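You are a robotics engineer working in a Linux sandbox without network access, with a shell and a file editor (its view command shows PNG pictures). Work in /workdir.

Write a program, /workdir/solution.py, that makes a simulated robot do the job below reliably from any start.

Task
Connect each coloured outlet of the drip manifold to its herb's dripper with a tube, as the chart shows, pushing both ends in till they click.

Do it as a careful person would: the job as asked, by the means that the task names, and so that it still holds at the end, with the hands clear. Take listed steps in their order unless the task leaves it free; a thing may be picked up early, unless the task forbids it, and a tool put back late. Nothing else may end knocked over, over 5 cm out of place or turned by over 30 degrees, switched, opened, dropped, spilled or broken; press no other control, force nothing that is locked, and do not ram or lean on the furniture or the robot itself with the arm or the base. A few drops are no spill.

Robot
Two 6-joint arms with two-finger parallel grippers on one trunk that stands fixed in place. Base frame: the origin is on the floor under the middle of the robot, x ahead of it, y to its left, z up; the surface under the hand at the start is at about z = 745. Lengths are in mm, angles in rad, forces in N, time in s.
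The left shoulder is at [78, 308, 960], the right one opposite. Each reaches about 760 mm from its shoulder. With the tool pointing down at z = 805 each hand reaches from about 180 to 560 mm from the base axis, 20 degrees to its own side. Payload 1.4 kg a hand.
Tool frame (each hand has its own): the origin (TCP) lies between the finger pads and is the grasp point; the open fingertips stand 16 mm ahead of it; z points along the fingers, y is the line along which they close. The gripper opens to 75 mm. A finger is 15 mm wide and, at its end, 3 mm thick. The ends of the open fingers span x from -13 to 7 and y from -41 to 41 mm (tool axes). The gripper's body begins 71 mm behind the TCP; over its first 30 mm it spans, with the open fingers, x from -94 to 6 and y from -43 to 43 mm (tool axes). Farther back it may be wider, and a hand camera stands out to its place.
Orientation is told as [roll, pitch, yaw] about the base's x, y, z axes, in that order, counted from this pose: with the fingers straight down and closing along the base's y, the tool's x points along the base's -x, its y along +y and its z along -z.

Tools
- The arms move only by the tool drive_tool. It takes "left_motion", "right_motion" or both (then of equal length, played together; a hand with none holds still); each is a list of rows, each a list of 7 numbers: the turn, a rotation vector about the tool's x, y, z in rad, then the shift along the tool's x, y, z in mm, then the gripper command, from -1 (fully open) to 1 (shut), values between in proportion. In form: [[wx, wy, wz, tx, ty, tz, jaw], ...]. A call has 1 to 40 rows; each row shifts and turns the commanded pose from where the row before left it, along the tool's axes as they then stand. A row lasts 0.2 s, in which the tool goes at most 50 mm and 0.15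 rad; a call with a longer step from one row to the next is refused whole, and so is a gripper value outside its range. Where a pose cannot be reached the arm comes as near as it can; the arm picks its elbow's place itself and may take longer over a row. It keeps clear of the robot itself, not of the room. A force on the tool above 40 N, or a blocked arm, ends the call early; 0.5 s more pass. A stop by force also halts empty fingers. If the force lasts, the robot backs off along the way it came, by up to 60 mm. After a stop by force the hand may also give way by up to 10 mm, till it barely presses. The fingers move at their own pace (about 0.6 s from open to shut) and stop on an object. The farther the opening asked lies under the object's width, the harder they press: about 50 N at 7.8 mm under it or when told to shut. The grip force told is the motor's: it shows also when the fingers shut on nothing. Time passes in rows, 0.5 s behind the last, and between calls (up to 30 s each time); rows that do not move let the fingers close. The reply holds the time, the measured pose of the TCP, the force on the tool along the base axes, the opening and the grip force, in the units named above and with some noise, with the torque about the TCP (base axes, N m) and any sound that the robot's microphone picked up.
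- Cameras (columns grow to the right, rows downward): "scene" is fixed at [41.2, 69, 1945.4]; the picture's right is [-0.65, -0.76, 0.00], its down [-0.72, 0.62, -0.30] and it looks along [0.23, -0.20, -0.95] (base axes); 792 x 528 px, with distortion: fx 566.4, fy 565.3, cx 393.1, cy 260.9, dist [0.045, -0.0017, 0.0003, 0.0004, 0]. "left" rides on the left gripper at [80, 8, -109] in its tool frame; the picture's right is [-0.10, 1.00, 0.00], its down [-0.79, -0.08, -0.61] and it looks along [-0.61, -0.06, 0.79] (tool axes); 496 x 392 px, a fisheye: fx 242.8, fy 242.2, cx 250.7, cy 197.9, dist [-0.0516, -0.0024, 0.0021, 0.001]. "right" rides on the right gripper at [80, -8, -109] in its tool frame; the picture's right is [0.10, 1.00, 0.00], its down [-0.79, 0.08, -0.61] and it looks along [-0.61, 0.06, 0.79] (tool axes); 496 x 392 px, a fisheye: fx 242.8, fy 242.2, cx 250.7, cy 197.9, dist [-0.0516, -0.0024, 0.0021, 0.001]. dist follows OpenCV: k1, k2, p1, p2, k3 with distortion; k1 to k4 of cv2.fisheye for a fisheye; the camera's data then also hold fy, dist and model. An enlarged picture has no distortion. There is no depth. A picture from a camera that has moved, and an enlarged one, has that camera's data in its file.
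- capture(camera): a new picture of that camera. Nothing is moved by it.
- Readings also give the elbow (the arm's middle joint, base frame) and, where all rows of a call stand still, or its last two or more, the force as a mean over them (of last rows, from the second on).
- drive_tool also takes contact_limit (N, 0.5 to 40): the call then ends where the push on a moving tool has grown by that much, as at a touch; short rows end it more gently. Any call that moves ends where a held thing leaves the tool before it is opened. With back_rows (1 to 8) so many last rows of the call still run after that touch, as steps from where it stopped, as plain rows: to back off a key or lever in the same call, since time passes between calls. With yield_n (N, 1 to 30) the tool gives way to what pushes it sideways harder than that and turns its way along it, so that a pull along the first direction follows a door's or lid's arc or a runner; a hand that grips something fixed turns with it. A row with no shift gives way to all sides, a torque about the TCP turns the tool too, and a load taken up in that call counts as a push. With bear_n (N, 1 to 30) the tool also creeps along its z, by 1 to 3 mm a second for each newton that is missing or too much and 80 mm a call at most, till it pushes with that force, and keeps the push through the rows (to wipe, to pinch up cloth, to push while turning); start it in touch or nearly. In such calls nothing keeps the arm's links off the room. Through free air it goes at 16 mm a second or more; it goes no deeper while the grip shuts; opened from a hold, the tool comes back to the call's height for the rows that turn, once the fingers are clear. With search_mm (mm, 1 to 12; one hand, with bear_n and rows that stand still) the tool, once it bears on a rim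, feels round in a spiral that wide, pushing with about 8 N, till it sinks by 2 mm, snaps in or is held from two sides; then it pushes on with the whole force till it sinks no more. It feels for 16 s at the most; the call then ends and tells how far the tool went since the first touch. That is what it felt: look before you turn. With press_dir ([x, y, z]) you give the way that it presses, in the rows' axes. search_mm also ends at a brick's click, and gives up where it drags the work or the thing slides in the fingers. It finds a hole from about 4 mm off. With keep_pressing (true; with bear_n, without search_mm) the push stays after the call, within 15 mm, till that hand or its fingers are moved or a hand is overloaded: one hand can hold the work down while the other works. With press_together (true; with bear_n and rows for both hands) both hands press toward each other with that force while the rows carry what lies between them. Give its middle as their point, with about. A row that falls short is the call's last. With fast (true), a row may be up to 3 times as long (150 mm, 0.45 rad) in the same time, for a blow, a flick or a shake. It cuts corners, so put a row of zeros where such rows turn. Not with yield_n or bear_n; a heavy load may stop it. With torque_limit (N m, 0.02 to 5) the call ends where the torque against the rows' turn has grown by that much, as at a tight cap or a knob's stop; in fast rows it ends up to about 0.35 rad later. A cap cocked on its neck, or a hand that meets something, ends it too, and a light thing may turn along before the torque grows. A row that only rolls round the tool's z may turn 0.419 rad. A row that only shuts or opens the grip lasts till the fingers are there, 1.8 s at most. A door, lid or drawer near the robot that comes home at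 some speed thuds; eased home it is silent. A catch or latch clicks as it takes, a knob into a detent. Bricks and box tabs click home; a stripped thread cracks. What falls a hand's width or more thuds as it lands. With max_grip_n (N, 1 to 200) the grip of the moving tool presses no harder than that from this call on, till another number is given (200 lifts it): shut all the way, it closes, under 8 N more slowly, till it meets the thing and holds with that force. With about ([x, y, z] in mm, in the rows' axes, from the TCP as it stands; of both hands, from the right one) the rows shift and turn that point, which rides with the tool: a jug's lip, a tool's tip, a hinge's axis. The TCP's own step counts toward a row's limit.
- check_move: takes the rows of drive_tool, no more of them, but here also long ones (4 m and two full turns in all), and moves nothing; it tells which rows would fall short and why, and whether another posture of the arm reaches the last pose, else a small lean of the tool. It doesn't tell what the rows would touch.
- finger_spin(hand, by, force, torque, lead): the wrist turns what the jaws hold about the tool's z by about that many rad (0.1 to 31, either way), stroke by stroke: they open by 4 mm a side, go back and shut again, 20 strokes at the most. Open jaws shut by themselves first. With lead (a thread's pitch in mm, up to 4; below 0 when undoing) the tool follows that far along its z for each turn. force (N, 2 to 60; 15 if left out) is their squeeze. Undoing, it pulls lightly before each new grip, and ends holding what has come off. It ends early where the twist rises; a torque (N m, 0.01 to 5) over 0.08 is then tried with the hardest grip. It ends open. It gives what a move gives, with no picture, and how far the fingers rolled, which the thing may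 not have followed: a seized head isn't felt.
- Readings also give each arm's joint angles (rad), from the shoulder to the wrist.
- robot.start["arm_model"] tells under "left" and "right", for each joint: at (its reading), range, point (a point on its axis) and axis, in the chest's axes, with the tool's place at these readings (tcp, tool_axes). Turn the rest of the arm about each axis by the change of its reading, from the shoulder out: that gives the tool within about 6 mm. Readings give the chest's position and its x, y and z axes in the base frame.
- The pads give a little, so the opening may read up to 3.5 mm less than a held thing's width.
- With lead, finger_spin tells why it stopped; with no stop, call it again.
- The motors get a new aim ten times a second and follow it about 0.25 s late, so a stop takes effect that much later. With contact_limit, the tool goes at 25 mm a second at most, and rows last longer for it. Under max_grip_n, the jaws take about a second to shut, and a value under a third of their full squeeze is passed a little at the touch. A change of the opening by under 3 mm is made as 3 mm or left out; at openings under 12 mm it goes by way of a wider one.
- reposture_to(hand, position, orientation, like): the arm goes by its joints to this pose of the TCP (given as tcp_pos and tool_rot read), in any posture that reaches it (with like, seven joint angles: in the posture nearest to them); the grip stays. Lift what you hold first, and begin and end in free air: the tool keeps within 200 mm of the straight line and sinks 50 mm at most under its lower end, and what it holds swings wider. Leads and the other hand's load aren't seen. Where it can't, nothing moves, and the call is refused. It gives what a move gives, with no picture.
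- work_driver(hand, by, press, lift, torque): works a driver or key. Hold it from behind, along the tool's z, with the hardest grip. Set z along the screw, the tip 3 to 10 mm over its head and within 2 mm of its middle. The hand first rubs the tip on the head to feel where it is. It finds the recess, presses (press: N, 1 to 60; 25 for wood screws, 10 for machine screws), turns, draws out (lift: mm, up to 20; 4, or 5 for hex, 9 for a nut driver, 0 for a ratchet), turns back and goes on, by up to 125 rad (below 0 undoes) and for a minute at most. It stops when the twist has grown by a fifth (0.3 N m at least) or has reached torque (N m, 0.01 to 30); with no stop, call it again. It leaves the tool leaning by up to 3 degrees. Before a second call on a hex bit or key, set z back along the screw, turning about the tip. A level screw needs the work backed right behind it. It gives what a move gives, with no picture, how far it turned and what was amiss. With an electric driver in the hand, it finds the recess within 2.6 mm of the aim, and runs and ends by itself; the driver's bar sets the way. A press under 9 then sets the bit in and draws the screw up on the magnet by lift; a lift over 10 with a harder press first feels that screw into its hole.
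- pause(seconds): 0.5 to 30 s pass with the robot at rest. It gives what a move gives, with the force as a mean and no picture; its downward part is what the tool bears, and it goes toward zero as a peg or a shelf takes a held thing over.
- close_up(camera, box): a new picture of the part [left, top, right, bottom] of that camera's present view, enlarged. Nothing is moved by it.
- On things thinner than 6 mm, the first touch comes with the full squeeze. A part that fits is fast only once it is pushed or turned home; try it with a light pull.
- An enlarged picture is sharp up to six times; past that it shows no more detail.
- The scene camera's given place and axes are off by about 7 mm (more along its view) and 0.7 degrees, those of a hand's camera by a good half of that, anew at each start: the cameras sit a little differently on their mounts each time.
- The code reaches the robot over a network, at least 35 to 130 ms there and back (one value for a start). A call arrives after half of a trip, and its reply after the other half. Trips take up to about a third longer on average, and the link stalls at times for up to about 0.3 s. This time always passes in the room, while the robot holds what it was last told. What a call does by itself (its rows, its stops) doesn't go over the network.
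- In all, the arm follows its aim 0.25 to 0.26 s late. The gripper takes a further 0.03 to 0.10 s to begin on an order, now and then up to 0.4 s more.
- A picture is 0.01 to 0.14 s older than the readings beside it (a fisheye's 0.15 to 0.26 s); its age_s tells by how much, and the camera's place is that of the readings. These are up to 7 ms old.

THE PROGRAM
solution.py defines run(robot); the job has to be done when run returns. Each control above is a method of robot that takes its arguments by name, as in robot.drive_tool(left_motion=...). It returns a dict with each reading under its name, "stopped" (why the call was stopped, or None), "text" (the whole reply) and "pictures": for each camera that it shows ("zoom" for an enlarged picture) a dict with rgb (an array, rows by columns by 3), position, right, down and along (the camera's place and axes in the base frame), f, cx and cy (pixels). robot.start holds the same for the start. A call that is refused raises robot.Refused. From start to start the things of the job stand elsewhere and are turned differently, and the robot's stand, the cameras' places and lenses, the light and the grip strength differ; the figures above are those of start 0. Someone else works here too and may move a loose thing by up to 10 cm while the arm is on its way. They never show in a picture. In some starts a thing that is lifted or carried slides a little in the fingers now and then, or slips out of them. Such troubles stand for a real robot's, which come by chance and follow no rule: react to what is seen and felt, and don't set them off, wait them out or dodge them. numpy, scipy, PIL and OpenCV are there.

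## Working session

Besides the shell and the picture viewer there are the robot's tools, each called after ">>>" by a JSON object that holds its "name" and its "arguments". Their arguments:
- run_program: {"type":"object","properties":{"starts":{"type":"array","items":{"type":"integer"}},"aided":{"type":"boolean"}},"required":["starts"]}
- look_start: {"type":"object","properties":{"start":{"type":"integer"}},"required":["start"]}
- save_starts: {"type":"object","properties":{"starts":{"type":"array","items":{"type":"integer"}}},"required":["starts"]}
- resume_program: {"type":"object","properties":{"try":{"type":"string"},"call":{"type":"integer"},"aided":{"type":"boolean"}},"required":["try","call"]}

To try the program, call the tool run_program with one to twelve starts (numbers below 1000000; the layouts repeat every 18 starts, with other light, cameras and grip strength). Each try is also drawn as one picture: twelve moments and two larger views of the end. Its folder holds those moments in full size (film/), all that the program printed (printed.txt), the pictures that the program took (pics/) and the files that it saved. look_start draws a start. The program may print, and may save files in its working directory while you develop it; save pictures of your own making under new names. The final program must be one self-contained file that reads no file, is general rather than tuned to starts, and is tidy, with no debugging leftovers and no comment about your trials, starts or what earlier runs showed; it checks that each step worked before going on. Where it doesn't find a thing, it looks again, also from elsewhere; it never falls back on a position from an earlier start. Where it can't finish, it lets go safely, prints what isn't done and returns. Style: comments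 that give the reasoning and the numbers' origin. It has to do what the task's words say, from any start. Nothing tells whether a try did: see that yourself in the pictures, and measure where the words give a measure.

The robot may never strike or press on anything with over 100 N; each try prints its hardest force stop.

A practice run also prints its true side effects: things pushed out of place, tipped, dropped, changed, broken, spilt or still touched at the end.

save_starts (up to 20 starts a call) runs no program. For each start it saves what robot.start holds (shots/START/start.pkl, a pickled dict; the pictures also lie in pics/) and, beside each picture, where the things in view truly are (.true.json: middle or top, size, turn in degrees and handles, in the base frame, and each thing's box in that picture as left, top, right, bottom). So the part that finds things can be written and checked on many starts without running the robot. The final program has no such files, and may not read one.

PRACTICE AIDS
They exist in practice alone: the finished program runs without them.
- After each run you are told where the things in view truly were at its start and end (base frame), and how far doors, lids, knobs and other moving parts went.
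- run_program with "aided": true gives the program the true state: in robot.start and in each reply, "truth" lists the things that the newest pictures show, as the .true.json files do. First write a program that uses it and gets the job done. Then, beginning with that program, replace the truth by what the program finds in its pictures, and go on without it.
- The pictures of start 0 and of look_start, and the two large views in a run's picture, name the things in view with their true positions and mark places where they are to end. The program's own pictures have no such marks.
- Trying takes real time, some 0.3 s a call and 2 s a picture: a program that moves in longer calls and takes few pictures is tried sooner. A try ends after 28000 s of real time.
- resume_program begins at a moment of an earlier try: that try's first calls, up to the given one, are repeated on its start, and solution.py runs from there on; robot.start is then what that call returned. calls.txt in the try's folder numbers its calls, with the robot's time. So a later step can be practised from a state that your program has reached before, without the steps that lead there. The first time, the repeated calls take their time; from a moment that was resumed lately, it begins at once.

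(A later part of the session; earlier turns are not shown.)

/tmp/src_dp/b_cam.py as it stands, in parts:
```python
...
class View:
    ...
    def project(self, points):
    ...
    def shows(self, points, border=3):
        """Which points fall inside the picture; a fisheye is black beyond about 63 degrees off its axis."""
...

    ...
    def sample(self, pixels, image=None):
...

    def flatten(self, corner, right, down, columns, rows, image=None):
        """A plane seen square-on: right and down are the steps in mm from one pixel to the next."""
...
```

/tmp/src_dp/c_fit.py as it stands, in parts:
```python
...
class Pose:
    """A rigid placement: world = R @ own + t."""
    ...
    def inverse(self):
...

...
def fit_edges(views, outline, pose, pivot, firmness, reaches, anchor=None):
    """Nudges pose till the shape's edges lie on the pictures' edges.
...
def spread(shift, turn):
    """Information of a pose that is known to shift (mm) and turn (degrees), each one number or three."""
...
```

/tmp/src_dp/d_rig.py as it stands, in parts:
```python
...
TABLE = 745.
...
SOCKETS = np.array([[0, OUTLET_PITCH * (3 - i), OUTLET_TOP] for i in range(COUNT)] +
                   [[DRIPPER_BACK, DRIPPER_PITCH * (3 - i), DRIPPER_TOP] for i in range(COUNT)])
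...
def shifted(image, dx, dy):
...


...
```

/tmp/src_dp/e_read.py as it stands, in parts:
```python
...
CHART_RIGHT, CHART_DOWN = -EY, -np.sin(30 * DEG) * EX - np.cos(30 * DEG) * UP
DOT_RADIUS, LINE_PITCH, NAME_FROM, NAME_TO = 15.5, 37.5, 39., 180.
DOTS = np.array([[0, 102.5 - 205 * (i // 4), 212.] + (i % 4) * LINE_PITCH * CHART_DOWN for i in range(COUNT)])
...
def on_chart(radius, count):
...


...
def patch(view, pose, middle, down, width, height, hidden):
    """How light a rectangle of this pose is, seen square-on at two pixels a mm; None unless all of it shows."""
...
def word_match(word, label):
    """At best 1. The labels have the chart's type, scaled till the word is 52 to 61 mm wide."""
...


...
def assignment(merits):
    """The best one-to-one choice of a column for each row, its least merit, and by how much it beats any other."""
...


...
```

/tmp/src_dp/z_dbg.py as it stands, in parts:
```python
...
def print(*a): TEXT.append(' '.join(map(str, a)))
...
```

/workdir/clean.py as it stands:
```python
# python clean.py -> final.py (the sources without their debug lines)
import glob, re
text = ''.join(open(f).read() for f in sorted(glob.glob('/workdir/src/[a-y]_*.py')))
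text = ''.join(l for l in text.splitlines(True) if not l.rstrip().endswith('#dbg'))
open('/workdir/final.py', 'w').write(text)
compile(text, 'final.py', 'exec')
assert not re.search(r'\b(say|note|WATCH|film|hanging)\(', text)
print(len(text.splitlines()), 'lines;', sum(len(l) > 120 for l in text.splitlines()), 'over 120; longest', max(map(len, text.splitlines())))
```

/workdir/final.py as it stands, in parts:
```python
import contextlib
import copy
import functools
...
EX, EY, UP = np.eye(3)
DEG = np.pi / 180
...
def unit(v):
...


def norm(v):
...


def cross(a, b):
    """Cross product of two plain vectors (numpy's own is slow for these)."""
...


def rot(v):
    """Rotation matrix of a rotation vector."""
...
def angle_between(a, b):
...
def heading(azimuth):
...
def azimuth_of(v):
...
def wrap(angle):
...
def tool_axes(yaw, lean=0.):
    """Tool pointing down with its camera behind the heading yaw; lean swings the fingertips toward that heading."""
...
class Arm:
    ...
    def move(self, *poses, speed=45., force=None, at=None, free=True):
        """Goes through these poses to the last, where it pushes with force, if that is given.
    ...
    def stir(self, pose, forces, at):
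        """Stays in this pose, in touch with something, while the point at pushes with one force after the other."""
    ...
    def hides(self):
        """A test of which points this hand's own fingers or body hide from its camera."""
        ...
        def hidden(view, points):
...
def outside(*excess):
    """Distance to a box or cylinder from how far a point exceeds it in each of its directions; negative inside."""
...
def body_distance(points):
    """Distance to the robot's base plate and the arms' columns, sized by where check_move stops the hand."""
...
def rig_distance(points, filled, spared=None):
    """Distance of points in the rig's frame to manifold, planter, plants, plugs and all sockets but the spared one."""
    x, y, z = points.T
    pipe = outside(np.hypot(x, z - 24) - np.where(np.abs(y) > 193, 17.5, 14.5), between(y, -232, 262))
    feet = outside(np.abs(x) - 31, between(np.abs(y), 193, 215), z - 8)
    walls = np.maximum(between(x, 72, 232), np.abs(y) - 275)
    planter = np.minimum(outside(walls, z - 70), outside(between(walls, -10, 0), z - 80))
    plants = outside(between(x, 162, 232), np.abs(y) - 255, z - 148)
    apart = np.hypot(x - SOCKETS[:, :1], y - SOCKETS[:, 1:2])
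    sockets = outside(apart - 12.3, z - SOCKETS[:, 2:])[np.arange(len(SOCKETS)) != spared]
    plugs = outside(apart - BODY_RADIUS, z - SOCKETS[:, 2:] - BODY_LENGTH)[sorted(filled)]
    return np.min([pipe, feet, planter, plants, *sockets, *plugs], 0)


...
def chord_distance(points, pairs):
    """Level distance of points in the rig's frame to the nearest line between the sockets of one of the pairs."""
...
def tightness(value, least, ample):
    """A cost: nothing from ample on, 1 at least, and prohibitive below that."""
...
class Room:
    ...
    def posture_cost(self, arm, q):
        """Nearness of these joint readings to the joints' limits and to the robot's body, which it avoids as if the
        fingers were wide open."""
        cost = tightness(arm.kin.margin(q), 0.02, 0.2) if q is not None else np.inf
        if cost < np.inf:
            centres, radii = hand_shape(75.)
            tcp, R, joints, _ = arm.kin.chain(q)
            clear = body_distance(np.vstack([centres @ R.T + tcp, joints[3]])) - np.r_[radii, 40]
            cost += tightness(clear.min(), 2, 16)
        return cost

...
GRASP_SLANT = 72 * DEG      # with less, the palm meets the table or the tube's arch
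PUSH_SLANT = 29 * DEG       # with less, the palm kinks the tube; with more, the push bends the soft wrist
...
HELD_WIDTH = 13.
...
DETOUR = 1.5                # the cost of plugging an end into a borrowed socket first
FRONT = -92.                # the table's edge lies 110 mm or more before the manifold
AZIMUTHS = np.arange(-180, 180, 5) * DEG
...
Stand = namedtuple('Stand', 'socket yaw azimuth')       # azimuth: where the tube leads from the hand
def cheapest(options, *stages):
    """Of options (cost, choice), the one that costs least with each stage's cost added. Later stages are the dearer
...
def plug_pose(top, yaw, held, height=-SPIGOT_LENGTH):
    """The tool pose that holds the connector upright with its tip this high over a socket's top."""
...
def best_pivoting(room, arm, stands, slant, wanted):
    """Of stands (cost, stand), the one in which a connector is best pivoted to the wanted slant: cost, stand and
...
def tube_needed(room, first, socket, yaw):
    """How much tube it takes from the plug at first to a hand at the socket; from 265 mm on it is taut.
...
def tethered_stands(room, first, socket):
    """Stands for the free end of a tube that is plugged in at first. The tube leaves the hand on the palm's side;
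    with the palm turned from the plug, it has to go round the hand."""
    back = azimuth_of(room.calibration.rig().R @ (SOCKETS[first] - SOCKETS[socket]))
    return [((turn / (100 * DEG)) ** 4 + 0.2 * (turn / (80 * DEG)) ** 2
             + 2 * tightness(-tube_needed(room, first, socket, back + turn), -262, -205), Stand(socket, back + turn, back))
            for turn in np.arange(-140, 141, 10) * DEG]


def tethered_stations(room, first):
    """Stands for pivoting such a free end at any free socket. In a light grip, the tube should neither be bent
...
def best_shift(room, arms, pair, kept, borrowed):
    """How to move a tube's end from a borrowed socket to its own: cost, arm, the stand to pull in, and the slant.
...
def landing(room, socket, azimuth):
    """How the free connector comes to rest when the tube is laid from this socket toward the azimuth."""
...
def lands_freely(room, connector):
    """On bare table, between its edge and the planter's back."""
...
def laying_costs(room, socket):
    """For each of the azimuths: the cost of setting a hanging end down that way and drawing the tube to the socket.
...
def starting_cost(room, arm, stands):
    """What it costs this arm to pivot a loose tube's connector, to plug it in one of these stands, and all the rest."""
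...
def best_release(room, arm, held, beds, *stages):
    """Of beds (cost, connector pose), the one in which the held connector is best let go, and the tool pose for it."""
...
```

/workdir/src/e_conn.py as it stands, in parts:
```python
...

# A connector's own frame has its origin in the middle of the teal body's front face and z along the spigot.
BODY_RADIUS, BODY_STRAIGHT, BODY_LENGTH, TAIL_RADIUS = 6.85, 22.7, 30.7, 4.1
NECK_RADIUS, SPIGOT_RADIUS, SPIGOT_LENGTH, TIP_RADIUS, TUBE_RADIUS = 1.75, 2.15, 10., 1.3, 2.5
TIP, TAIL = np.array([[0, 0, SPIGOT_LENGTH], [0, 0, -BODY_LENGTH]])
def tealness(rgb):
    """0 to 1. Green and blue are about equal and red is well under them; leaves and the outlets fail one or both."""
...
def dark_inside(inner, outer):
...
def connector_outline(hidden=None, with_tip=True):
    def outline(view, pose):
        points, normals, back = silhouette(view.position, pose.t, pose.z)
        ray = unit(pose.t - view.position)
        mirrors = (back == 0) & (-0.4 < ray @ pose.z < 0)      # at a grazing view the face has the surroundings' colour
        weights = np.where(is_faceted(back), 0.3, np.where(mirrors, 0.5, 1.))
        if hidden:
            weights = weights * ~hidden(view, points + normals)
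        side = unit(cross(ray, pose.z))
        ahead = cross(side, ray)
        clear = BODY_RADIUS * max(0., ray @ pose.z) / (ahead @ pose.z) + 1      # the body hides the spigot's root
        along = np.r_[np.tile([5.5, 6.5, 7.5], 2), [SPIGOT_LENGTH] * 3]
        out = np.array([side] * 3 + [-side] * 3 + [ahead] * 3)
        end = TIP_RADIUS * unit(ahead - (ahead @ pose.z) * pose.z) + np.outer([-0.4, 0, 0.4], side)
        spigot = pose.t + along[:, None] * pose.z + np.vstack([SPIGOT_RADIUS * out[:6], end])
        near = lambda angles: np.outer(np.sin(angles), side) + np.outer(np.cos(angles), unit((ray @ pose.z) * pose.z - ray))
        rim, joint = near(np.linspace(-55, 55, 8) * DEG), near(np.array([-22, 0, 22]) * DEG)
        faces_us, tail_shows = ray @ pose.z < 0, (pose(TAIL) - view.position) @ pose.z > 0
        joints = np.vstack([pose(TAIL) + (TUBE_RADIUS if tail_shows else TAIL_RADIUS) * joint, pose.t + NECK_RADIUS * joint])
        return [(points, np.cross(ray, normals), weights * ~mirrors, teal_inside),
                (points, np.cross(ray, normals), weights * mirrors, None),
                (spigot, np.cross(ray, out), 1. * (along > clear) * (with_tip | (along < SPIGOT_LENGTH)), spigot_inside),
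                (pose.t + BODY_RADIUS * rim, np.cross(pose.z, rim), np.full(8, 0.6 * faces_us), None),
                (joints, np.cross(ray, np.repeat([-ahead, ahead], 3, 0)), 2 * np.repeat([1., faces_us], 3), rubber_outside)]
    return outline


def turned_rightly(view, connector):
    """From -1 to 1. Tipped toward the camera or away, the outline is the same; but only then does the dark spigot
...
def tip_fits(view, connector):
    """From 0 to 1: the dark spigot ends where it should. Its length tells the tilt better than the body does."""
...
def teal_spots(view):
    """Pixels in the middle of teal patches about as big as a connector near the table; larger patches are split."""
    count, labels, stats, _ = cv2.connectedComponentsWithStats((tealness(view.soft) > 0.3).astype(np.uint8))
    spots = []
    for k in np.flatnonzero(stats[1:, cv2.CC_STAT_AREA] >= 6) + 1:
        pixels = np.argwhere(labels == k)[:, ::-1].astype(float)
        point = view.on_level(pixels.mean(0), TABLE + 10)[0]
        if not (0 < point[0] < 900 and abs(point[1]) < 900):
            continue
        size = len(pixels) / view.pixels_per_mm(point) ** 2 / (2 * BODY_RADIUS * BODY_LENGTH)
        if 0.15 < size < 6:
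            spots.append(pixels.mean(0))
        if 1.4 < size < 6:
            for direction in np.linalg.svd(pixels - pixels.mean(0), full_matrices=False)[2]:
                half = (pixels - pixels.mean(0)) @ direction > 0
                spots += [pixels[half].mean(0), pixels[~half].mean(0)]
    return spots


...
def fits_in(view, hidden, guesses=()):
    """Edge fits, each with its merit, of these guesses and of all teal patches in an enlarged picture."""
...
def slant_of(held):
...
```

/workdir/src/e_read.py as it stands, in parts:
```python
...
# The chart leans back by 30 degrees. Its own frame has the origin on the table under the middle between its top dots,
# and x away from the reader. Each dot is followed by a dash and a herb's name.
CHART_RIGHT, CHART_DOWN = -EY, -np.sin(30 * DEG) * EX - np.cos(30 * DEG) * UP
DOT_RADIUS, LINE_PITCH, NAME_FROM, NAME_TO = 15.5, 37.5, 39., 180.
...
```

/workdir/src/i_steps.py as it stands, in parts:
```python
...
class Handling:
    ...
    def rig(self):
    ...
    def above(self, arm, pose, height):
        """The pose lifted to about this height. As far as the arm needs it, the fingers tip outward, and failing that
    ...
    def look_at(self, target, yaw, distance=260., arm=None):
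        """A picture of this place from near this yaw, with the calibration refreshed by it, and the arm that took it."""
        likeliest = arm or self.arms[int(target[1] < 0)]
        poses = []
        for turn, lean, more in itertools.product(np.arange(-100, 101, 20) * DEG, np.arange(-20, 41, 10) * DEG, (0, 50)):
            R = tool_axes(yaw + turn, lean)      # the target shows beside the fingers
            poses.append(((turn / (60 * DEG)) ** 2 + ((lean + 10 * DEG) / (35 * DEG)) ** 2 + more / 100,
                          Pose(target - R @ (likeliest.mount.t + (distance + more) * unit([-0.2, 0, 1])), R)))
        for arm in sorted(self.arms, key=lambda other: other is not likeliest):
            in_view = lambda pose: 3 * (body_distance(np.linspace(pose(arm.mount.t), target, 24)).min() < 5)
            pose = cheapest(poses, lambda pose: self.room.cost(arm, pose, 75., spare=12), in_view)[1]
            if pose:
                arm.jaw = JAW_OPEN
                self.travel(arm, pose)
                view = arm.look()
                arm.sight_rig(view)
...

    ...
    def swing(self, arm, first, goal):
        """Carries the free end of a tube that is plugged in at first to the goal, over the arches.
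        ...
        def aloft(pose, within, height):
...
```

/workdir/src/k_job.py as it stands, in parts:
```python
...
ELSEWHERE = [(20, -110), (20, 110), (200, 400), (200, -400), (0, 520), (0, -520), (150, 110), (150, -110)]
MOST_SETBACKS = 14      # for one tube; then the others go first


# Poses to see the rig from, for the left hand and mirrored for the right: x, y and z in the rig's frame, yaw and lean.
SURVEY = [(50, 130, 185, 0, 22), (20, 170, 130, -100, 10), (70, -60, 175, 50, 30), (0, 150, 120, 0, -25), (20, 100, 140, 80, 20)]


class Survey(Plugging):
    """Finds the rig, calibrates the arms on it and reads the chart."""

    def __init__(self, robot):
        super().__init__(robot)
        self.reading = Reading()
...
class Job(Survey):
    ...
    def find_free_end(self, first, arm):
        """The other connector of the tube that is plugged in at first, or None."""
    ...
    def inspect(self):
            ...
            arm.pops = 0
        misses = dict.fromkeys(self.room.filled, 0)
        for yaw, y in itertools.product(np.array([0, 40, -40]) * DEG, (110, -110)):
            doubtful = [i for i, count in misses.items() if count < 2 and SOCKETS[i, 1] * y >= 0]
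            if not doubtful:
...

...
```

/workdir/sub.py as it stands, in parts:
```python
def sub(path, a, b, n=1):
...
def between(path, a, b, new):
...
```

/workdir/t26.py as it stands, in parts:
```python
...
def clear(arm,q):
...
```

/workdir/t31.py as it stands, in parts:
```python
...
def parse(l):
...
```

```bash
cd /workdir; cat > lint.py <<'E'
import ast, re, builtins, symtable
src=open('/workdir/final.py').read(); T=ast.parse(src)
words=re.findall(r'[A-Za-z_]\w*', re.sub(r'""".*?"""|#[^\n]*','',src,flags=re.S))
from collections import Counter
C=Counter(words)
for n in ast.walk(T):
    if isinstance(n,(ast.FunctionDef,ast.ClassDef)) and C[n.name]<2 and not n.name.startswith('__'): print('unused def',n.name)
    if isinstance(n,ast.FunctionDef):
        st={x.id for x in ast.walk(n) if isinstance(x,ast.Name) and isinstance(x.ctx,ast.Store)}|{a.arg for a in n.args.args}
        ld={x.id for x in ast.walk(n) if isinstance(x,ast.Name) and isinstance(x.ctx,ast.Load)}
        u=st-ld-{'_','self'}
        if u: print('unused local',n.name,u)
top=set()
for n in T.body:
    if isinstance(n,ast.Assign):
        for x in ast.walk(n):
            if isinstance(x,ast.Name) and isinstance(x.ctx,ast.Store):
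                top.add(x.id)
                if C[x.id]<2: print('unused const',x.id)
    elif isinstance(n,(ast.FunctionDef,ast.ClassDef)): top.add(n.name)
    elif isinstance(n,(ast.Import,ast.ImportFrom)):
        for a in n.names:
            top.add(a.asname or a.name)
            if C[a.asname or a.name]<2: print('unused import',a.name)
def walk(t):
    for s in t.get_symbols():
        if s.is_global() and s.is_referenced() and s.get_name() not in top and not hasattr(builtins,s.get_name()): print('undefined',t.get_name(),s.get_name())
    for c in t.get_children(): walk(c)
walk(symtable.symtable(src,'f','exec'))
attrs=Counter(n.attr for n in ast.walk(T) if isinstance(n,ast.Attribute) and isinstance(n.ctx,ast.Load))
for a in {n.attr for n in ast.walk(T) if isinstance(n,ast.Attribute) and isinstance(n.ctx,ast.Store)}:
    if not attrs[a]: print('unused attr',a)
E
python lint.py; for f in src/[a-y]_*.py; do awk -v f=$f 'length>120 && !/#dbg$/ {print f":"FNR":"$0}' $f; done
```

```text
unused local teal_spots {'count'}
unused def run
unused attr force
src/c_fit.py:72:    information with which the pose is tied to anchor. Returns the pose, the share of edge points that fit, and the information gained.
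src/d_rig.py:122:        ring = lambda mm, n: np.stack([shifted(plan, *(mm / cell * heading(a))[:2]) for a in np.arange(n) * 2 * np.pi / n])
src/e_conn.py:44:    return np.maximum(np.clip((tealness(inner) - tealness(outer)) / 0.4, 0, 1), dark_inside(outer, inner) * (1 - tealness(outer)))
src/e_conn.py:96:        near = lambda angles: np.outer(np.sin(angles), side) + np.outer(np.cos(angles), unit((ray @ pose.z) * pose.z - ray))
src/e_conn.py:99:        joints = np.vstack([pose(TAIL) + (TUBE_RADIUS if tail_shows else TAIL_RADIUS) * joint, pose.t + NECK_RADIUS * joint])
src/e_conn.py:102:                (spigot, np.cross(ray, out), 1. * (along > clear) * (with_tip | (along < SPIGOT_LENGTH)), spigot_inside),
src/e_conn.py:104:                (joints, np.cross(ray, np.repeat([-ahead, ahead], 3, 0)), 2 * np.repeat([1., faces_us], 3), rubber_outside)]
src/e_conn.py:126:    step = view.sample(view.project(points - margin * normals), teal) - view.sample(view.project(points + margin * normals), teal)
src/e_conn.py:241:    return fit_edges([view], connector_outline(hidden), connector, pivot, spread(20, 25) if aloft else firmness, reaches)[:2]
src/e_conn.py:250:        return found, (quality + cover) / 2 + likely + 0.1 * turned_rightly(view, found) + 0.15 * (tip_fits(view, found) - 1)
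src/e_conn.py:302:    slant, overhang, aside = (x.ravel() for x in np.meshgrid(np.arange(0, 130, 6) * DEG, np.arange(6, 25, 2.), [-3, 0, 3]))
src/e_read.py:32:        at = lambda offsets: np.stack([np.log(view.flatten(corner + UP * height + offset, cell * EX, cell * EY, 130, 267) + 25)
src/e_read.py:37:        return np.sqrt(np.clip(np.minimum(np.ptp(step, axis=2), step.max(2)) - 1.5 * rough(face) - 1.5 * rough(paper), 0, 1))
src/e_read.py:79:    return max((cv2.matchTemplate(label, s, cv2.TM_CCOEFF_NORMED).max() for s in scaled if len(s) <= len(label)), default=0)
src/e_read.py:103:            name = patch(view, chart, dot + (NAME_FROM + NAME_TO) / 2 * CHART_RIGHT, CHART_DOWN, NAME_TO - NAME_FROM, 30, hidden)
src/e_read.py:126:        drippers, match, lead = assignment(np.array([[max(word_match(*both) for both in itertools.product(names, labels))
src/g_room.py:41:    return np.min([plate, outside(from_axis - 110, between(z, 830, 868)), outside(from_axis - 64, between(z, 830, 985))], 0)
src/g_room.py:60:    return outside((points - DOTS[0]) @ cross(CHART_DOWN, CHART_RIGHT), between(points[:, 1], -300, 130), points[:, 2] - 275)
src/h_plan.py:56:        return tightness(body_distance(sight).min(), 3, 15) + 2 * tightness(angle_between(sight[1] - sight[0], connector.z), 0.4, 0.8)
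src/h_plan.py:61:                            lambda o: 0.1 * room.cost(arm, build(o)[1], HELD_WIDTH),      # nothing else between the fingers
src/h_plan.py:138:    own = lambda s: (max(s - PUSH_SLANT, 0) / (12 * DEG)) ** 2 + (min(s - PUSH_SLANT, 0) / (20 * DEG)) ** 2 * (slant is None)
src/h_plan.py:175:             + 2 * tightness(-tube_needed(room, first, socket, back + turn), -262, -205), Stand(socket, back + turn, back))
src/h_plan.py:194:    return cost + best_pivoting(room, arm, tethered_stations(room, first), GRASP_SLANT, PUSH_SLANT)[0] if cost < np.inf else cost
src/h_plan.py:201:    return [(risk + (turn / (35 * DEG)) ** 2, Stand(socket, azimuth + turn, azimuth)) for turn in np.arange(-70, 71, 10) * DEG]
src/h_plan.py:228:        cost = DETOUR + 3 * tightness(norm(line[-1] - line[0]), 60, 125) + 1.5 * (chord_distance(line, room.arches).min() < 12)
src/h_plan.py:282:        costs.append((max(min(clear[0], 75) + 15 - clear[1:].min(), 0) / 15) ** 2 + (max(FRONT - line[-1, 0], 0) / 25) ** 2
src/h_plan.py:291:        return 3 * tightness(-norm(out), -660, -530) + 2 * tightness(-abs(wrap(yaw - azimuth_of(out))), -150 * DEG, -105 * DEG)
src/h_plan.py:368:    return best_release(room, arm, held, [bed for bed in beds if bed[0] < 8], lambda choice: taking(near_ends[choice[0]]))
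src/i_steps.py:33:            high = Pose([*(pose.t - nearer * out)[:2], max(height - lower, pose.t[2])], rot(cross(out, UP) * tip) @ pose.R)
src/i_steps.py:54:        """A picture of this place from near this yaw, with the calibration refreshed by it, and the arm that took it."""
src/i_steps.py:57:        for turn, lean, more in itertools.product(np.arange(-100, 101, 20) * DEG, np.arange(-20, 41, 10) * DEG, (0, 50)):
src/i_steps.py:83:                new = [(c, merit) for c, merit in fits_in(zoom, arm.hides()) if merit > 0.45 and zoom.shows(c([TIP, TAIL])).all()]
src/i_steps.py:188:            most = np.arccos(np.clip((FRONT - self.rig.inverse()(goal.t)[0]) / out, -1, 1))      # to stay over the table
src/i_steps.py:189:            spot = np.array([*(goal.t + out * heading(np.clip(wrap(azimuth), -most, most)))[:2], TABLE + hangs_down - 40])
src/i_steps.py:225:        rising = lambda pose: [self.above(arm, pose, TABLE + 105)] if pose.t[2] < TABLE + 80 else []      # past the planter
src/i_steps.py:226:        arm.move(*rising(arm.pose), aloft(arm.pose, 185, 85), aloft(arm.pose, within, height), aloft(goal, within, height),
src/j_plug.py:48:        if was and was.socket == stand.socket and np.all(np.abs(wrap(np.subtract(was, stand)[1:])) < [25 * DEG, 8 * DEG]):
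src/j_plug.py:57:            self.swing(arm, first, cheapest(zip(costs, sides), lambda pose: self.room.cost(arm, pose, HELD_WIDTH))[1] or goal)
src/j_plug.py:78:        tilt, last = way * (slant_of(held) - lean), max(way * (wanted - lean) - 4 * DEG, -18 * DEG)      # it springs back
src/j_plug.py:86:            aim[2] = (aim + at_tilt(tilt))[2] / 2      # a hand that rose ahead of the turn would lift the tip over the rim
src/j_plug.py:118:            aim = wanted + np.clip(wanted - slant_of(self.held), -5 * DEG, 5 * DEG) * (1 + unmoved)      # the pads give at first
src/j_plug.py:171:                    arm.stir(plug_pose(top, yaw, self.held, -2.), [2.5 * heading(a) - 4 * UP for a in leans] + [-6 * UP], tip)
src/k_job.py:12:SURVEY = [(50, 130, 185, 0, 22), (20, 170, 130, -100, 10), (70, -60, 175, 50, 30), (0, 150, 120, 0, -25), (20, 100, 140, 80, 20)]
src/k_job.py:40:        poses = (Pose(self.rig([x, side * (y + out), z]), tool_axes(side * yaw * DEG, lean * DEG)) for out in range(0, 400, 25))
src/k_job.py:168:        carrying = np.array([(1 + 0.4 * (len(self.room.arches) + i)) * ((sides - SOCKETS[list(pair), 1].mean()) / 400) ** 2
src/k_job.py:170:        urgency = np.where(np.arange(len(pairs)) == 0, 1.3, 1.)[:, None]      # a tube that lies badly has more room later
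src/k_job.py:217:            costs = (np.roll(costs, 1) + costs + np.roll(costs, -1)) / 3 + np.minimum(laying_costs(self.room, first), 4) \
src/k_job.py:220:            bed, pose = best_release(self.room, arm, self.held, [bed for bed in beds if lands_freely(self.room, bed[1])])
src/k_job.py:254:        for turn, reach, enough in ((0, 1, 1), (0, 0.5, 1.5), (60, 0.9, 1.5), (-60, 0.9, 2), (120, 0.9, 2), (-120, 0.9, 2), (180, 0.9, 3)):
src/k_job.py:276:        connector = self.find_free_end(first, min(self.arms, key=lambda arm: min(cost(arm, expected), 9 + onward[arm][0])))
src/k_job.py:296:        arm = cheapest([(pulls[arm][0], arm) for arm in self.arms], lambda arm: min(starting_cost(room, arm, stands), 50))[1]
src/k_job.py:326:                    arm.move(Pose(arm.pose.t - 25 * tries * unit(arm.pose.R[:, 0] * [1, 1, 0]), arm.pose.R), speed=15, free=False)
src/k_job.py:354:                body = self.rig(SOCKETS[i] + np.array([[a, b, z] for a in (-4, 4) for b in (-4, 4) for z in (8, 14, 20)]))
src/k_job.py:382:            ends, before, inspected = sorted(tubes[self.pair], key=lambda end: end not in self.pair), progress(), not waiting
src/k_job.py:415:                print(f'Not done: the tube from outlet {outlet + 1} to dripper {dripper - COUNT + 1}, counted from the left.')
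```

```bash
cd /workdir; cat sub.py; cat > ed1.py <<'E'
from sub import *
S='/workdir/src/'
B,C,D,E,R=S+'b_cam.py',S+'c_fit.py',S+'d_rig.py',S+'e_conn.py',S+'e_read.py'
sub(A,'import contextlib\n','''"""Connects each coloured outlet of the drip manifold to its herb's dripper, as the chart shows.

1. The fixed camera finds the rig (manifold and planter) and reads the chart. Each hand then looks at the rig in
   several postures, which calibrates its arm, and reads the outlets' colours and the herbs' labels.
2. A tube's connectors lie flat but go in upright, and the hand cannot lean that far. So a held connector is pivoted
   between the pads against the side of a free socket, set into its hole by sight, and pushed till it clicks.
3. The first end is brought in so that the free end comes to lie where a hand can take it; that end goes in likewise.
   Where the free end would land out of reach, the first end borrows an outer dripper and is moved over afterwards.
4. At the end the hands look whether all plugs are still in, and return to their sides.

Each pose is chosen as the cheapest of many. A cost of 1 stands for a noticeable risk of having to try again, and
terms like (deviation / tolerance) ** 2 are scaled to that. Lengths are in mm, forces in N and angles in rad.
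"""
import contextlib
''')
sub(C,'''    information with which the pose is tied to anchor. Returns the pose, the share of edge points that fit, and the information gained.
''','''    information with which the pose is tied to anchor. Returns the pose, the share of edge points that fit, and the
    information gained.
''')
sub(D,'''        ring = lambda mm, n: np.stack([shifted(plan, *(mm / cell * heading(a))[:2]) for a in np.arange(n) * 2 * np.pi / n])
        face, around = ring(6.6, 8), ring(21, 12)
''','''        ring = lambda mm, n: np.stack([shifted(plan, *(mm / cell * heading(k * 2 * np.pi / n))[:2]) for k in range(n)])
        face, around = ring(6.6, 8), ring(21, 12)      # between a socket's hole and its rim, and well outside that
''')
sub(E,'''    return np.maximum(np.clip((tealness(inner) - tealness(outer)) / 0.4, 0, 1), dark_inside(outer, inner) * (1 - tealness(outer)))
''','''    duller = np.clip((tealness(inner) - tealness(outer)) / 0.4, 0, 1)
    return np.maximum(duller, dark_inside(outer, inner) * (1 - tealness(outer)))
''')
between(E,'''        near = lambda angles: np.outer(np.sin(angles), side)''','''    return outline


def turned_rightly''','''        spigot_weights = 1. * (along > clear) * (with_tip | (along < SPIGOT_LENGTH))
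        front = unit((ray @ pose.z) * pose.z - ray)
        near = lambda angles: np.outer(np.sin(angles), side) + np.outer(np.cos(angles), front)
        rim, joint = near(np.linspace(-55, 55, 8) * DEG), near(np.array([-22, 0, 22]) * DEG)
        faces_us, tail_shows = ray @ pose.z < 0, (pose(TAIL) - view.position) @ pose.z > 0
        tail_radius = TUBE_RADIUS if tail_shows else TAIL_RADIUS
        joints = np.vstack([pose(TAIL) + tail_radius * joint, pose.t + NECK_RADIUS * joint])
        joint_weights = 2 * np.repeat([1., faces_us], 3)
        return [(points, np.cross(ray, normals), weights * ~mirrors, teal_inside),
                (points, np.cross(ray, normals), weights * mirrors, None),
                (spigot, np.cross(ray, out), spigot_weights, spigot_inside),
                (pose.t + BODY_RADIUS * rim, np.cross(pose.z, rim), np.full(8, 0.6 * faces_us), None),
                (joints, np.cross(ray, np.repeat([-ahead, ahead], 3, 0)), joint_weights, rubber_outside)]
''')
sub(E,'''    step = view.sample(view.project(points - margin * normals), teal) - view.sample(view.project(points + margin * normals), teal)
    weight = ~hidden(view, points + normals) if hidden else np.ones(step.shape)
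    return (step * weight).sum(-1)''','''    inner, outer = (view.sample(view.project(points + out * normals), teal) for out in (-margin, margin))
    weight = ~hidden(view, points + normals) if hidden else np.ones(inner.shape)
    return ((inner - outer) * weight).sum(-1)''')
sub(E,'''    count, labels, stats, _ = cv2''','''    _, labels, stats, _ = cv2''')
sub(E,'''    return fit_edges([view], connector_outline(hidden), connector, pivot, spread(20, 25) if aloft else firmness, reaches)[:2]
''','''    firmness = spread(20, 25) if aloft else firmness
    return fit_edges([view], connector_outline(hidden), connector, pivot, firmness, reaches)[:2]
''')
sub(E,'''        return found, (quality + cover) / 2 + likely + 0.1 * turned_rightly(view, found) + 0.15 * (tip_fits(view, found) - 1)
''','''        spigot = 0.1 * turned_rightly(view, found) + 0.15 * (tip_fits(view, found) - 1)
        return found, (quality + cover) / 2 + likely + spigot
''')
sub(E,'''    slant, overhang, aside = (x.ravel() for x in np.meshgrid(np.arange(0, 130, 6) * DEG, np.arange(6, 25, 2.), [-3, 0, 3]))
''','''    grid = np.meshgrid(np.arange(0, 130, 6) * DEG, np.arange(6, 25, 2.), [-3, 0, 3])
    slant, overhang, aside = (x.ravel() for x in grid)
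''')
sub(E,'''# A connector's own frame has its origin in the middle of the teal body's front face and z along the spigot.
''','''# A connector's own frame has its origin in the middle of the teal body's front face and z along the spigot. Its sizes
# were measured in enlarged pictures.
''')
sub(R,'''        at = lambda offsets: np.stack([np.log(view.flatten(corner + UP * height + offset, cell * EX, cell * EY, 130, 267) + 25)
                                       for offset in offsets])
        face, paper = at(on_chart(8, 5)), at(on_chart(23, 8)[1::2])
''','''        plan = lambda offset: np.log(view.flatten(corner + UP * height + offset, cell * EX, cell * EY, 130, 267) + 25)
        face, paper = (np.stack(list(map(plan, ring))) for ring in (on_chart(8, 5), on_chart(23, 8)[1::2]))
''')
sub(R,'''        return np.sqrt(np.clip(np.minimum(np.ptp(step, axis=2), step.max(2)) - 1.5 * rough(face) - 1.5 * rough(paper), 0, 1))
''','''        coloured = np.minimum(np.ptp(step, axis=2), step.max(2))
        return np.sqrt(np.clip(coloured - 1.5 * rough(face) - 1.5 * rough(paper), 0, 1))
''')
sub(R,'''    return max((cv2.matchTemplate(label, s, cv2.TM_CCOEFF_NORMED).max() for s in scaled if len(s) <= len(label)), default=0)
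''','''    fitting = [template for template in scaled if len(template) <= len(label)]
    return max((cv2.matchTemplate(label, template, cv2.TM_CCOEFF_NORMED).max() for template in fitting), default=0)
''')
sub(R,'''            name = patch(view, chart, dot + (NAME_FROM + NAME_TO) / 2 * CHART_RIGHT, CHART_DOWN, NAME_TO - NAME_FROM, 30, hidden)
''','''            middle = dot + (NAME_FROM + NAME_TO) / 2 * CHART_RIGHT
            name = patch(view, chart, middle, CHART_DOWN, NAME_TO - NAME_FROM, 30, hidden)
''')
sub(R,'''        drippers, match, lead = assignment(np.array([[max(word_match(*both) for both in itertools.product(names, labels))
                                                      for labels in self.labels] for names in self.names]))
''','''        best_match = lambda names, labels: max(word_match(*both) for both in itertools.product(names, labels))
        drippers, match, lead = assignment(np.array([[best_match(names, labels) for labels in self.labels]
                                                     for names in self.names]))
''')
sub(R,'''# and x away from the reader. Each dot is followed by a dash and a herb's name.
''','''# and x away from the reader. Each dot is followed by a dash and a herb's name. Sizes as measured in pictures.
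''')
sub(G,'''    return np.min([plate, outside(from_axis - 110, between(z, 830, 868)), outside(from_axis - 64, between(z, 830, 985))], 0)
''','''    foot, column = outside(from_axis - 110, between(z, 830, 868)), outside(from_axis - 64, between(z, 830, 985))
    return np.min([plate, foot, column], 0)
''')
sub(G,'''    return outside((points - DOTS[0]) @ cross(CHART_DOWN, CHART_RIGHT), between(points[:, 1], -300, 130), points[:, 2] - 275)
''','''    before = (points - DOTS[0]) @ cross(CHART_DOWN, CHART_RIGHT)
    return outside(before, between(points[:, 1], -300, 130), points[:, 2] - 275)
''')
sub(G,'''    """Distance of points in the rig's frame to manifold, planter, plants, plugs and all sockets but the spared one."""
''','''    """Distance of points in the rig's frame to manifold, planter, plants, plugs and all sockets but the spared one.

    The sizes were measured in pictures; the plants count as one box.
    """
''')
sub(H,'''        return tightness(body_distance(sight).min(), 3, 15) + 2 * tightness(angle_between(sight[1] - sight[0], connector.z), 0.4, 0.8)
''','''        off_end = angle_between(sight[1] - sight[0], connector.z)
        return tightness(body_distance(sight).min(), 3, 15) + 2 * tightness(off_end, 0.4, 0.8)
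''')
sub(H,'''HELD_WIDTH),      # nothing else between the fingers''','''HELD_WIDTH),      # the fingers can shut''')
sub(H,'''    own = lambda s: (max(s - PUSH_SLANT, 0) / (12 * DEG)) ** 2 + (min(s - PUSH_SLANT, 0) / (20 * DEG)) ** 2 * (slant is None)
''','''    own = lambda s: (max(s - PUSH_SLANT, 0) / (12 * DEG)) ** 2 \\
        + (min(s - PUSH_SLANT, 0) / (20 * DEG)) ** 2 * (slant is None)
''')
sub(H,'''    return [((turn / (100 * DEG)) ** 4 + 0.2 * (turn / (80 * DEG)) ** 2
             + 2 * tightness(-tube_needed(room, first, socket, back + turn), -262, -205), Stand(socket, back + turn, back))
            for turn in np.arange(-140, 141, 10) * DEG]
''','''    tautness = lambda yaw: 2 * tightness(-tube_needed(room, first, socket, yaw), -262, -205)
    return [((turn / (100 * DEG)) ** 4 + 0.2 * (turn / (80 * DEG)) ** 2 + tautness(back + turn),
             Stand(socket, back + turn, back)) for turn in np.arange(-140, 141, 10) * DEG]
''')
sub(H,'''    return cost + best_pivoting(room, arm, tethered_stations(room, first), GRASP_SLANT, PUSH_SLANT)[0] if cost < np.inf else cost
''','''    if cost < np.inf:
        cost += best_pivoting(room, arm, tethered_stations(room, first), GRASP_SLANT, PUSH_SLANT)[0]
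    return cost
''')
sub(H,'''    return [(risk + (turn / (35 * DEG)) ** 2, Stand(socket, azimuth + turn, azimuth)) for turn in np.arange(-70, 71, 10) * DEG]
''','''    return [(risk + (turn / (35 * DEG)) ** 2, Stand(socket, azimuth + turn, azimuth))
            for turn in np.arange(-70, 71, 10) * DEG]
''')
sub(H,'''        cost = DETOUR + 3 * tightness(norm(line[-1] - line[0]), 60, 125) + 1.5 * (chord_distance(line, room.arches).min() < 12)
        return cost + best_shift(room, arms, pair, second, first)[0] if norm(line[-1] - line[0]) < 260 else np.inf
''','''        span, crosses = norm(line[-1] - line[0]), chord_distance(line, room.arches).min() < 12
        cost = DETOUR + 3 * tightness(span, 60, 125) + 1.5 * crosses
        return cost + best_shift(room, arms, pair, second, first)[0] if span < 260 else np.inf
''')
sub(H,'''        costs.append((max(min(clear[0], 75) + 15 - clear[1:].min(), 0) / 15) ** 2 + (max(FRONT - line[-1, 0], 0) / 25) ** 2
                     + 1.5 * (rig_distance(line[-1:] * [1, 1, 0] + 20 * UP, ())[0] < 0) + 3 * (line[-1, 0] > 250))
''','''        dragging, over_edge = max(min(clear[0], 75) + 15 - clear[1:].min(), 0), max(FRONT - line[-1, 0], 0)
        on_rig, behind_rig = rig_distance(line[-1:] * [1, 1, 0] + 20 * UP, ())[0] < 0, line[-1, 0] > 250
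        costs.append((dragging / 15) ** 2 + (over_edge / 25) ** 2 + 1.5 * on_rig + 3 * behind_rig)
''')
sub(H,'''        return 3 * tightness(-norm(out), -660, -530) + 2 * tightness(-abs(wrap(yaw - azimuth_of(out))), -150 * DEG, -105 * DEG)
''','''        roll = abs(wrap(yaw - azimuth_of(out)))
        return 3 * tightness(-norm(out), -660, -530) + 2 * tightness(-roll, -150 * DEG, -105 * DEG)
''')
sub(H,'''    return best_release(room, arm, held, [bed for bed in beds if bed[0] < 8], lambda choice: taking(near_ends[choice[0]]))
''','''    beds = [bed for bed in beds if bed[0] < 8]
    return best_release(room, arm, held, beds, lambda choice: taking(near_ends[choice[0]]))
''')
sub(I,'''            high = Pose([*(pose.t - nearer * out)[:2], max(height - lower, pose.t[2])], rot(cross(out, UP) * tip) @ pose.R)
''','''            place = [*(pose.t - nearer * out)[:2], max(height - lower, pose.t[2])]
            high = Pose(place, rot(cross(out, UP) * tip) @ pose.R)
''')
sub(I,'''        """A picture of this place from near this yaw, with the calibration refreshed by it, and the arm that took it."""
''','''        """An arm and its picture of this place from near this yaw. The picture also refreshes the calibration."""
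''')
sub(I,'''        poses = []
        for turn, lean, more in itertools.product(np.arange(-100, 101, 20) * DEG, np.arange(-20, 41, 10) * DEG, (0, 50)):
''','''        turns, leans, poses = np.arange(-100, 101, 20) * DEG, np.arange(-20, 41, 10) * DEG, []
        for turn, lean, more in itertools.product(turns, leans, (0, 50)):
''')
sub(I,'''                new = [(c, merit) for c, merit in fits_in(zoom, arm.hides()) if merit > 0.45 and zoom.shows(c([TIP, TAIL])).all()]
''','''                new = [(c, merit) for c, merit in fits_in(zoom, arm.hides())
                       if merit > 0.45 and zoom.shows(c([TIP, TAIL])).all()]
''')
sub(I,'''            most = np.arccos(np.clip((FRONT - self.rig.inverse()(goal.t)[0]) / out, -1, 1))      # to stay over the table
            spot = np.array([*(goal.t + out * heading(np.clip(wrap(azimuth), -most, most)))[:2], TABLE + hangs_down - 40])
''','''            most = np.arccos(np.clip((FRONT - self.rig.inverse()(goal.t)[0]) / out, -1, 1))      # stays over the table
            toward = heading(np.clip(wrap(azimuth), -most, most))
            spot = np.array([*(goal.t + out * toward)[:2], TABLE + hangs_down - 40])
''')
sub(I,'''        rising = lambda pose: [self.above(arm, pose, TABLE + 105)] if pose.t[2] < TABLE + 80 else []      # past the planter
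        arm.move(*rising(arm.pose), aloft(arm.pose, 185, 85), aloft(arm.pose, within, height), aloft(goal, within, height),
                 aloft(goal, 185, 85), *rising(goal), speed=25)
''','''        # From the table the hand rises straight at first, past the planter's rim.
        rising = lambda pose: [self.above(arm, pose, TABLE + 105)] if pose.t[2] < TABLE + 80 else []
        climb = lambda pose: [*rising(pose), aloft(pose, 185, 85), aloft(pose, within, height)]
        arm.move(*climb(arm.pose), *climb(goal)[::-1], speed=25)
''')
sub(J,'''        if was and was.socket == stand.socket and np.all(np.abs(wrap(np.subtract(was, stand)[1:])) < [25 * DEG, 8 * DEG]):
''','''        is_there = was and was.socket == stand.socket
        if is_there and abs(wrap(was.yaw - stand.yaw)) < 25 * DEG and abs(wrap(was.azimuth - stand.azimuth)) < 8 * DEG:
''')
sub(J,'''            self.swing(arm, first, cheapest(zip(costs, sides), lambda pose: self.room.cost(arm, pose, HELD_WIDTH))[1] or goal)
''','''            side = cheapest(zip(costs, sides), lambda pose: self.room.cost(arm, pose, HELD_WIDTH))[1]
            self.swing(arm, first, side or goal)
''')
sub(J,'''        tilt, last = way * (slant_of(held) - lean), max(way * (wanted - lean) - 4 * DEG, -18 * DEG)      # it springs back
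''','''        tilt = way * (slant_of(held) - lean)
        last = max(way * (wanted - lean) - 4 * DEG, -18 * DEG)      # it springs back by about 4 degrees
''')
sub(J,'''      # a hand that rose ahead of the turn would lift the tip over the rim''','''      # rising ahead of the turn would lift the tip over the rim''')
sub(J,'''            aim = wanted + np.clip(wanted - slant_of(self.held), -5 * DEG, 5 * DEG) * (1 + unmoved)      # the pads give at first
''','''            # The pads give before the connector slips, so a small correction has to aim beyond.
            aim = wanted + np.clip(wanted - slant_of(self.held), -5 * DEG, 5 * DEG) * (1 + unmoved)
''')
sub(J,'''                    arm.stir(plug_pose(top, yaw, self.held, -2.), [2.5 * heading(a) - 4 * UP for a in leans] + [-6 * UP], tip)
''','''                    pushes = [2.5 * heading(a) - 4 * UP for a in leans] + [-6 * UP]
                    arm.stir(plug_pose(top, yaw, self.held, -2.), pushes, tip)
''')
sub(K,'''MOST_SETBACKS = 14      # for one tube; then the others go first


# Poses to see the rig from, for the left hand and mirrored for the right: x, y and z in the rig's frame, yaw and lean.
SURVEY = [(50, 130, 185, 0, 22), (20, 170, 130, -100, 10), (70, -60, 175, 50, 30), (0, 150, 120, 0, -25), (20, 100, 140, 80, 20)]
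''','''# Poses to see the rig from, for the left hand and mirrored for the right: x, y and z in the rig's frame, yaw and lean.
# They differ in every joint, so that the joints' offsets can be told apart.
SURVEY = [(50, 130, 185, 0, 22), (20, 170, 130, -100, 10), (70, -60, 175, 50, 30), (0, 150, 120, 0, -25),
          (20, 100, 140, 80, 20)]
# Where to look for a free end: degrees aside of where it was laid, the share of its span, and the strangeness that
# will do by then.
SEARCH = [(0, 1, 1), (0, 0.5, 1.5), (60, 0.9, 1.5), (-60, 0.9, 2), (120, 0.9, 2), (-120, 0.9, 2), (180, 0.9, 3)]
MOST_SETBACKS = 14      # for one tube; then it is given up and the others go on
''')
sub(K,'''        poses = (Pose(self.rig([x, side * (y + out), z]), tool_axes(side * yaw * DEG, lean * DEG)) for out in range(0, 400, 25))
''','''        R = tool_axes(side * yaw * DEG, lean * DEG)
        poses = (Pose(self.rig([x, side * (y + out), z]), R) for out in range(0, 400, 25))
''')
sub(K,'''        carrying = np.array([(1 + 0.4 * (len(self.room.arches) + i)) * ((sides - SOCKETS[list(pair), 1].mean()) / 400) ** 2
                             for i, pair in enumerate(pairs)])
        urgency = np.where(np.arange(len(pairs)) == 0, 1.3, 1.)[:, None]      # a tube that lies badly has more room later
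''','''        ways = np.array([sides - SOCKETS[list(pair), 1].mean() for pair in pairs])
        carrying = (1 + 0.4 * (len(self.room.arches) + np.arange(len(pairs))))[:, None] * (ways / 400) ** 2
        urgency = np.where(np.arange(len(pairs)) == 0, 1.3, 1.)[:, None]      # one that lies badly has more room later
''')
sub(K,'''            costs = (np.roll(costs, 1) + costs + np.roll(costs, -1)) / 3 + np.minimum(laying_costs(self.room, first), 4) \\
                + (wrap(AZIMUTHS - now) / (150 * DEG)) ** 2
            beds = [(min(cost, 50), landing(self.room, first, azimuth)) for cost, azimuth in zip(costs, AZIMUTHS)]
            bed, pose = best_release(self.room, arm, self.held, [bed for bed in beds if lands_freely(self.room, bed[1])])
''','''            costs = (np.roll(costs, 1) + costs + np.roll(costs, -1)) / 3      # it may come down 5 degrees off
            costs += np.minimum(laying_costs(self.room, first), 4) + (wrap(AZIMUTHS - now) / (150 * DEG)) ** 2
            beds = [(min(cost, 50), landing(self.room, first, azimuth)) for cost, azimuth in zip(costs, AZIMUTHS)]
            beds = [bed for bed in beds if lands_freely(self.room, bed[1])]
            bed, pose = best_release(self.room, arm, self.held, beds)
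''')
sub(K,'''in ((0, 1, 1), (0, 0.5, 1.5), (60, 0.9, 1.5), (-60, 0.9, 2), (120, 0.9, 2), (-120, 0.9, 2), (180, 0.9, 3)):''','''in SEARCH:''')
sub(K,'''        connector = self.find_free_end(first, min(self.arms, key=lambda arm: min(cost(arm, expected), 9 + onward[arm][0])))
''','''        likeliest = min(self.arms, key=lambda arm: min(cost(arm, expected), 9 + onward[arm][0]))
        connector = self.find_free_end(first, likeliest)
''')
sub(K,'''        arm = cheapest([(pulls[arm][0], arm) for arm in self.arms], lambda arm: min(starting_cost(room, arm, stands), 50))[1]
''','''        starting = lambda arm: min(starting_cost(room, arm, stands), 50)
        arm = cheapest([(pulls[arm][0], arm) for arm in self.arms], starting)[1]
''')
sub(K,'''                    arm.move(Pose(arm.pose.t - 25 * tries * unit(arm.pose.R[:, 0] * [1, 1, 0]), arm.pose.R), speed=15, free=False)
''','''                    back = -25 * tries * unit(arm.pose.R[:, 0] * [1, 1, 0])
                    arm.move(Pose(arm.pose.t + back, arm.pose.R), speed=15, free=False)
''')
sub(K,'''        misses = dict.fromkeys(self.room.filled, 0)
''','''        misses = dict.fromkeys(self.room.filled, 0)
        inside = np.array(list(itertools.product((-4, 4), (-4, 4), (8, 14, 20))))      # points within a plug's body
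''')
sub(K,'''SOCKETS[i] + np.array([[a, b, z] for a in (-4, 4) for b in (-4, 4) for z in (8, 14, 20)]))''','''SOCKETS[i] + inside)''')
sub(K,'''            ends, before, inspected = sorted(tubes[self.pair], key=lambda end: end not in self.pair), progress(), not waiting
''','''            ends = sorted(tubes[self.pair], key=lambda end: end not in self.pair)
            before, inspected = progress(), not waiting
''')
E
python ed1.py && python clean.py && python lint.py;  for f in src/[a-y]_*.py; do awk -v f=$f 'length>120 && !/#dbg$/ {print f":"FNR":"$0}' $f; done
```

```text
def sub(path, a, b, n=1):
    s=open(path).read()
    assert s.count(a)>=1, (path, a)
    if n==1: assert s.count(a)==1, (path, a, s.count(a))
    open(path,'w').write(s.replace(a,b))
def between(path, a, b, new):
    s=open(path).read(); assert s.count(a)==1,(a,s.count(a)); i=s.index(a); j=s.index(b,i) if b else len(s)
    open(path,'w').write(s[:i]+new+s[j:])
A,G,H,I,J,K,F,Z=['src/'+x+'.py' for x in ('a_geom','g_room','h_plan','i_steps','j_plug','k_job','f_arm','z_dbg')]
2655 lines; 1 over 120; longest 126
unused def run
unused attr force
src/k_job.py:425:                print(f'Not done: the tube from outlet {outlet + 1} to dripper {dripper - COUNT + 1}, counted from the left.')
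```

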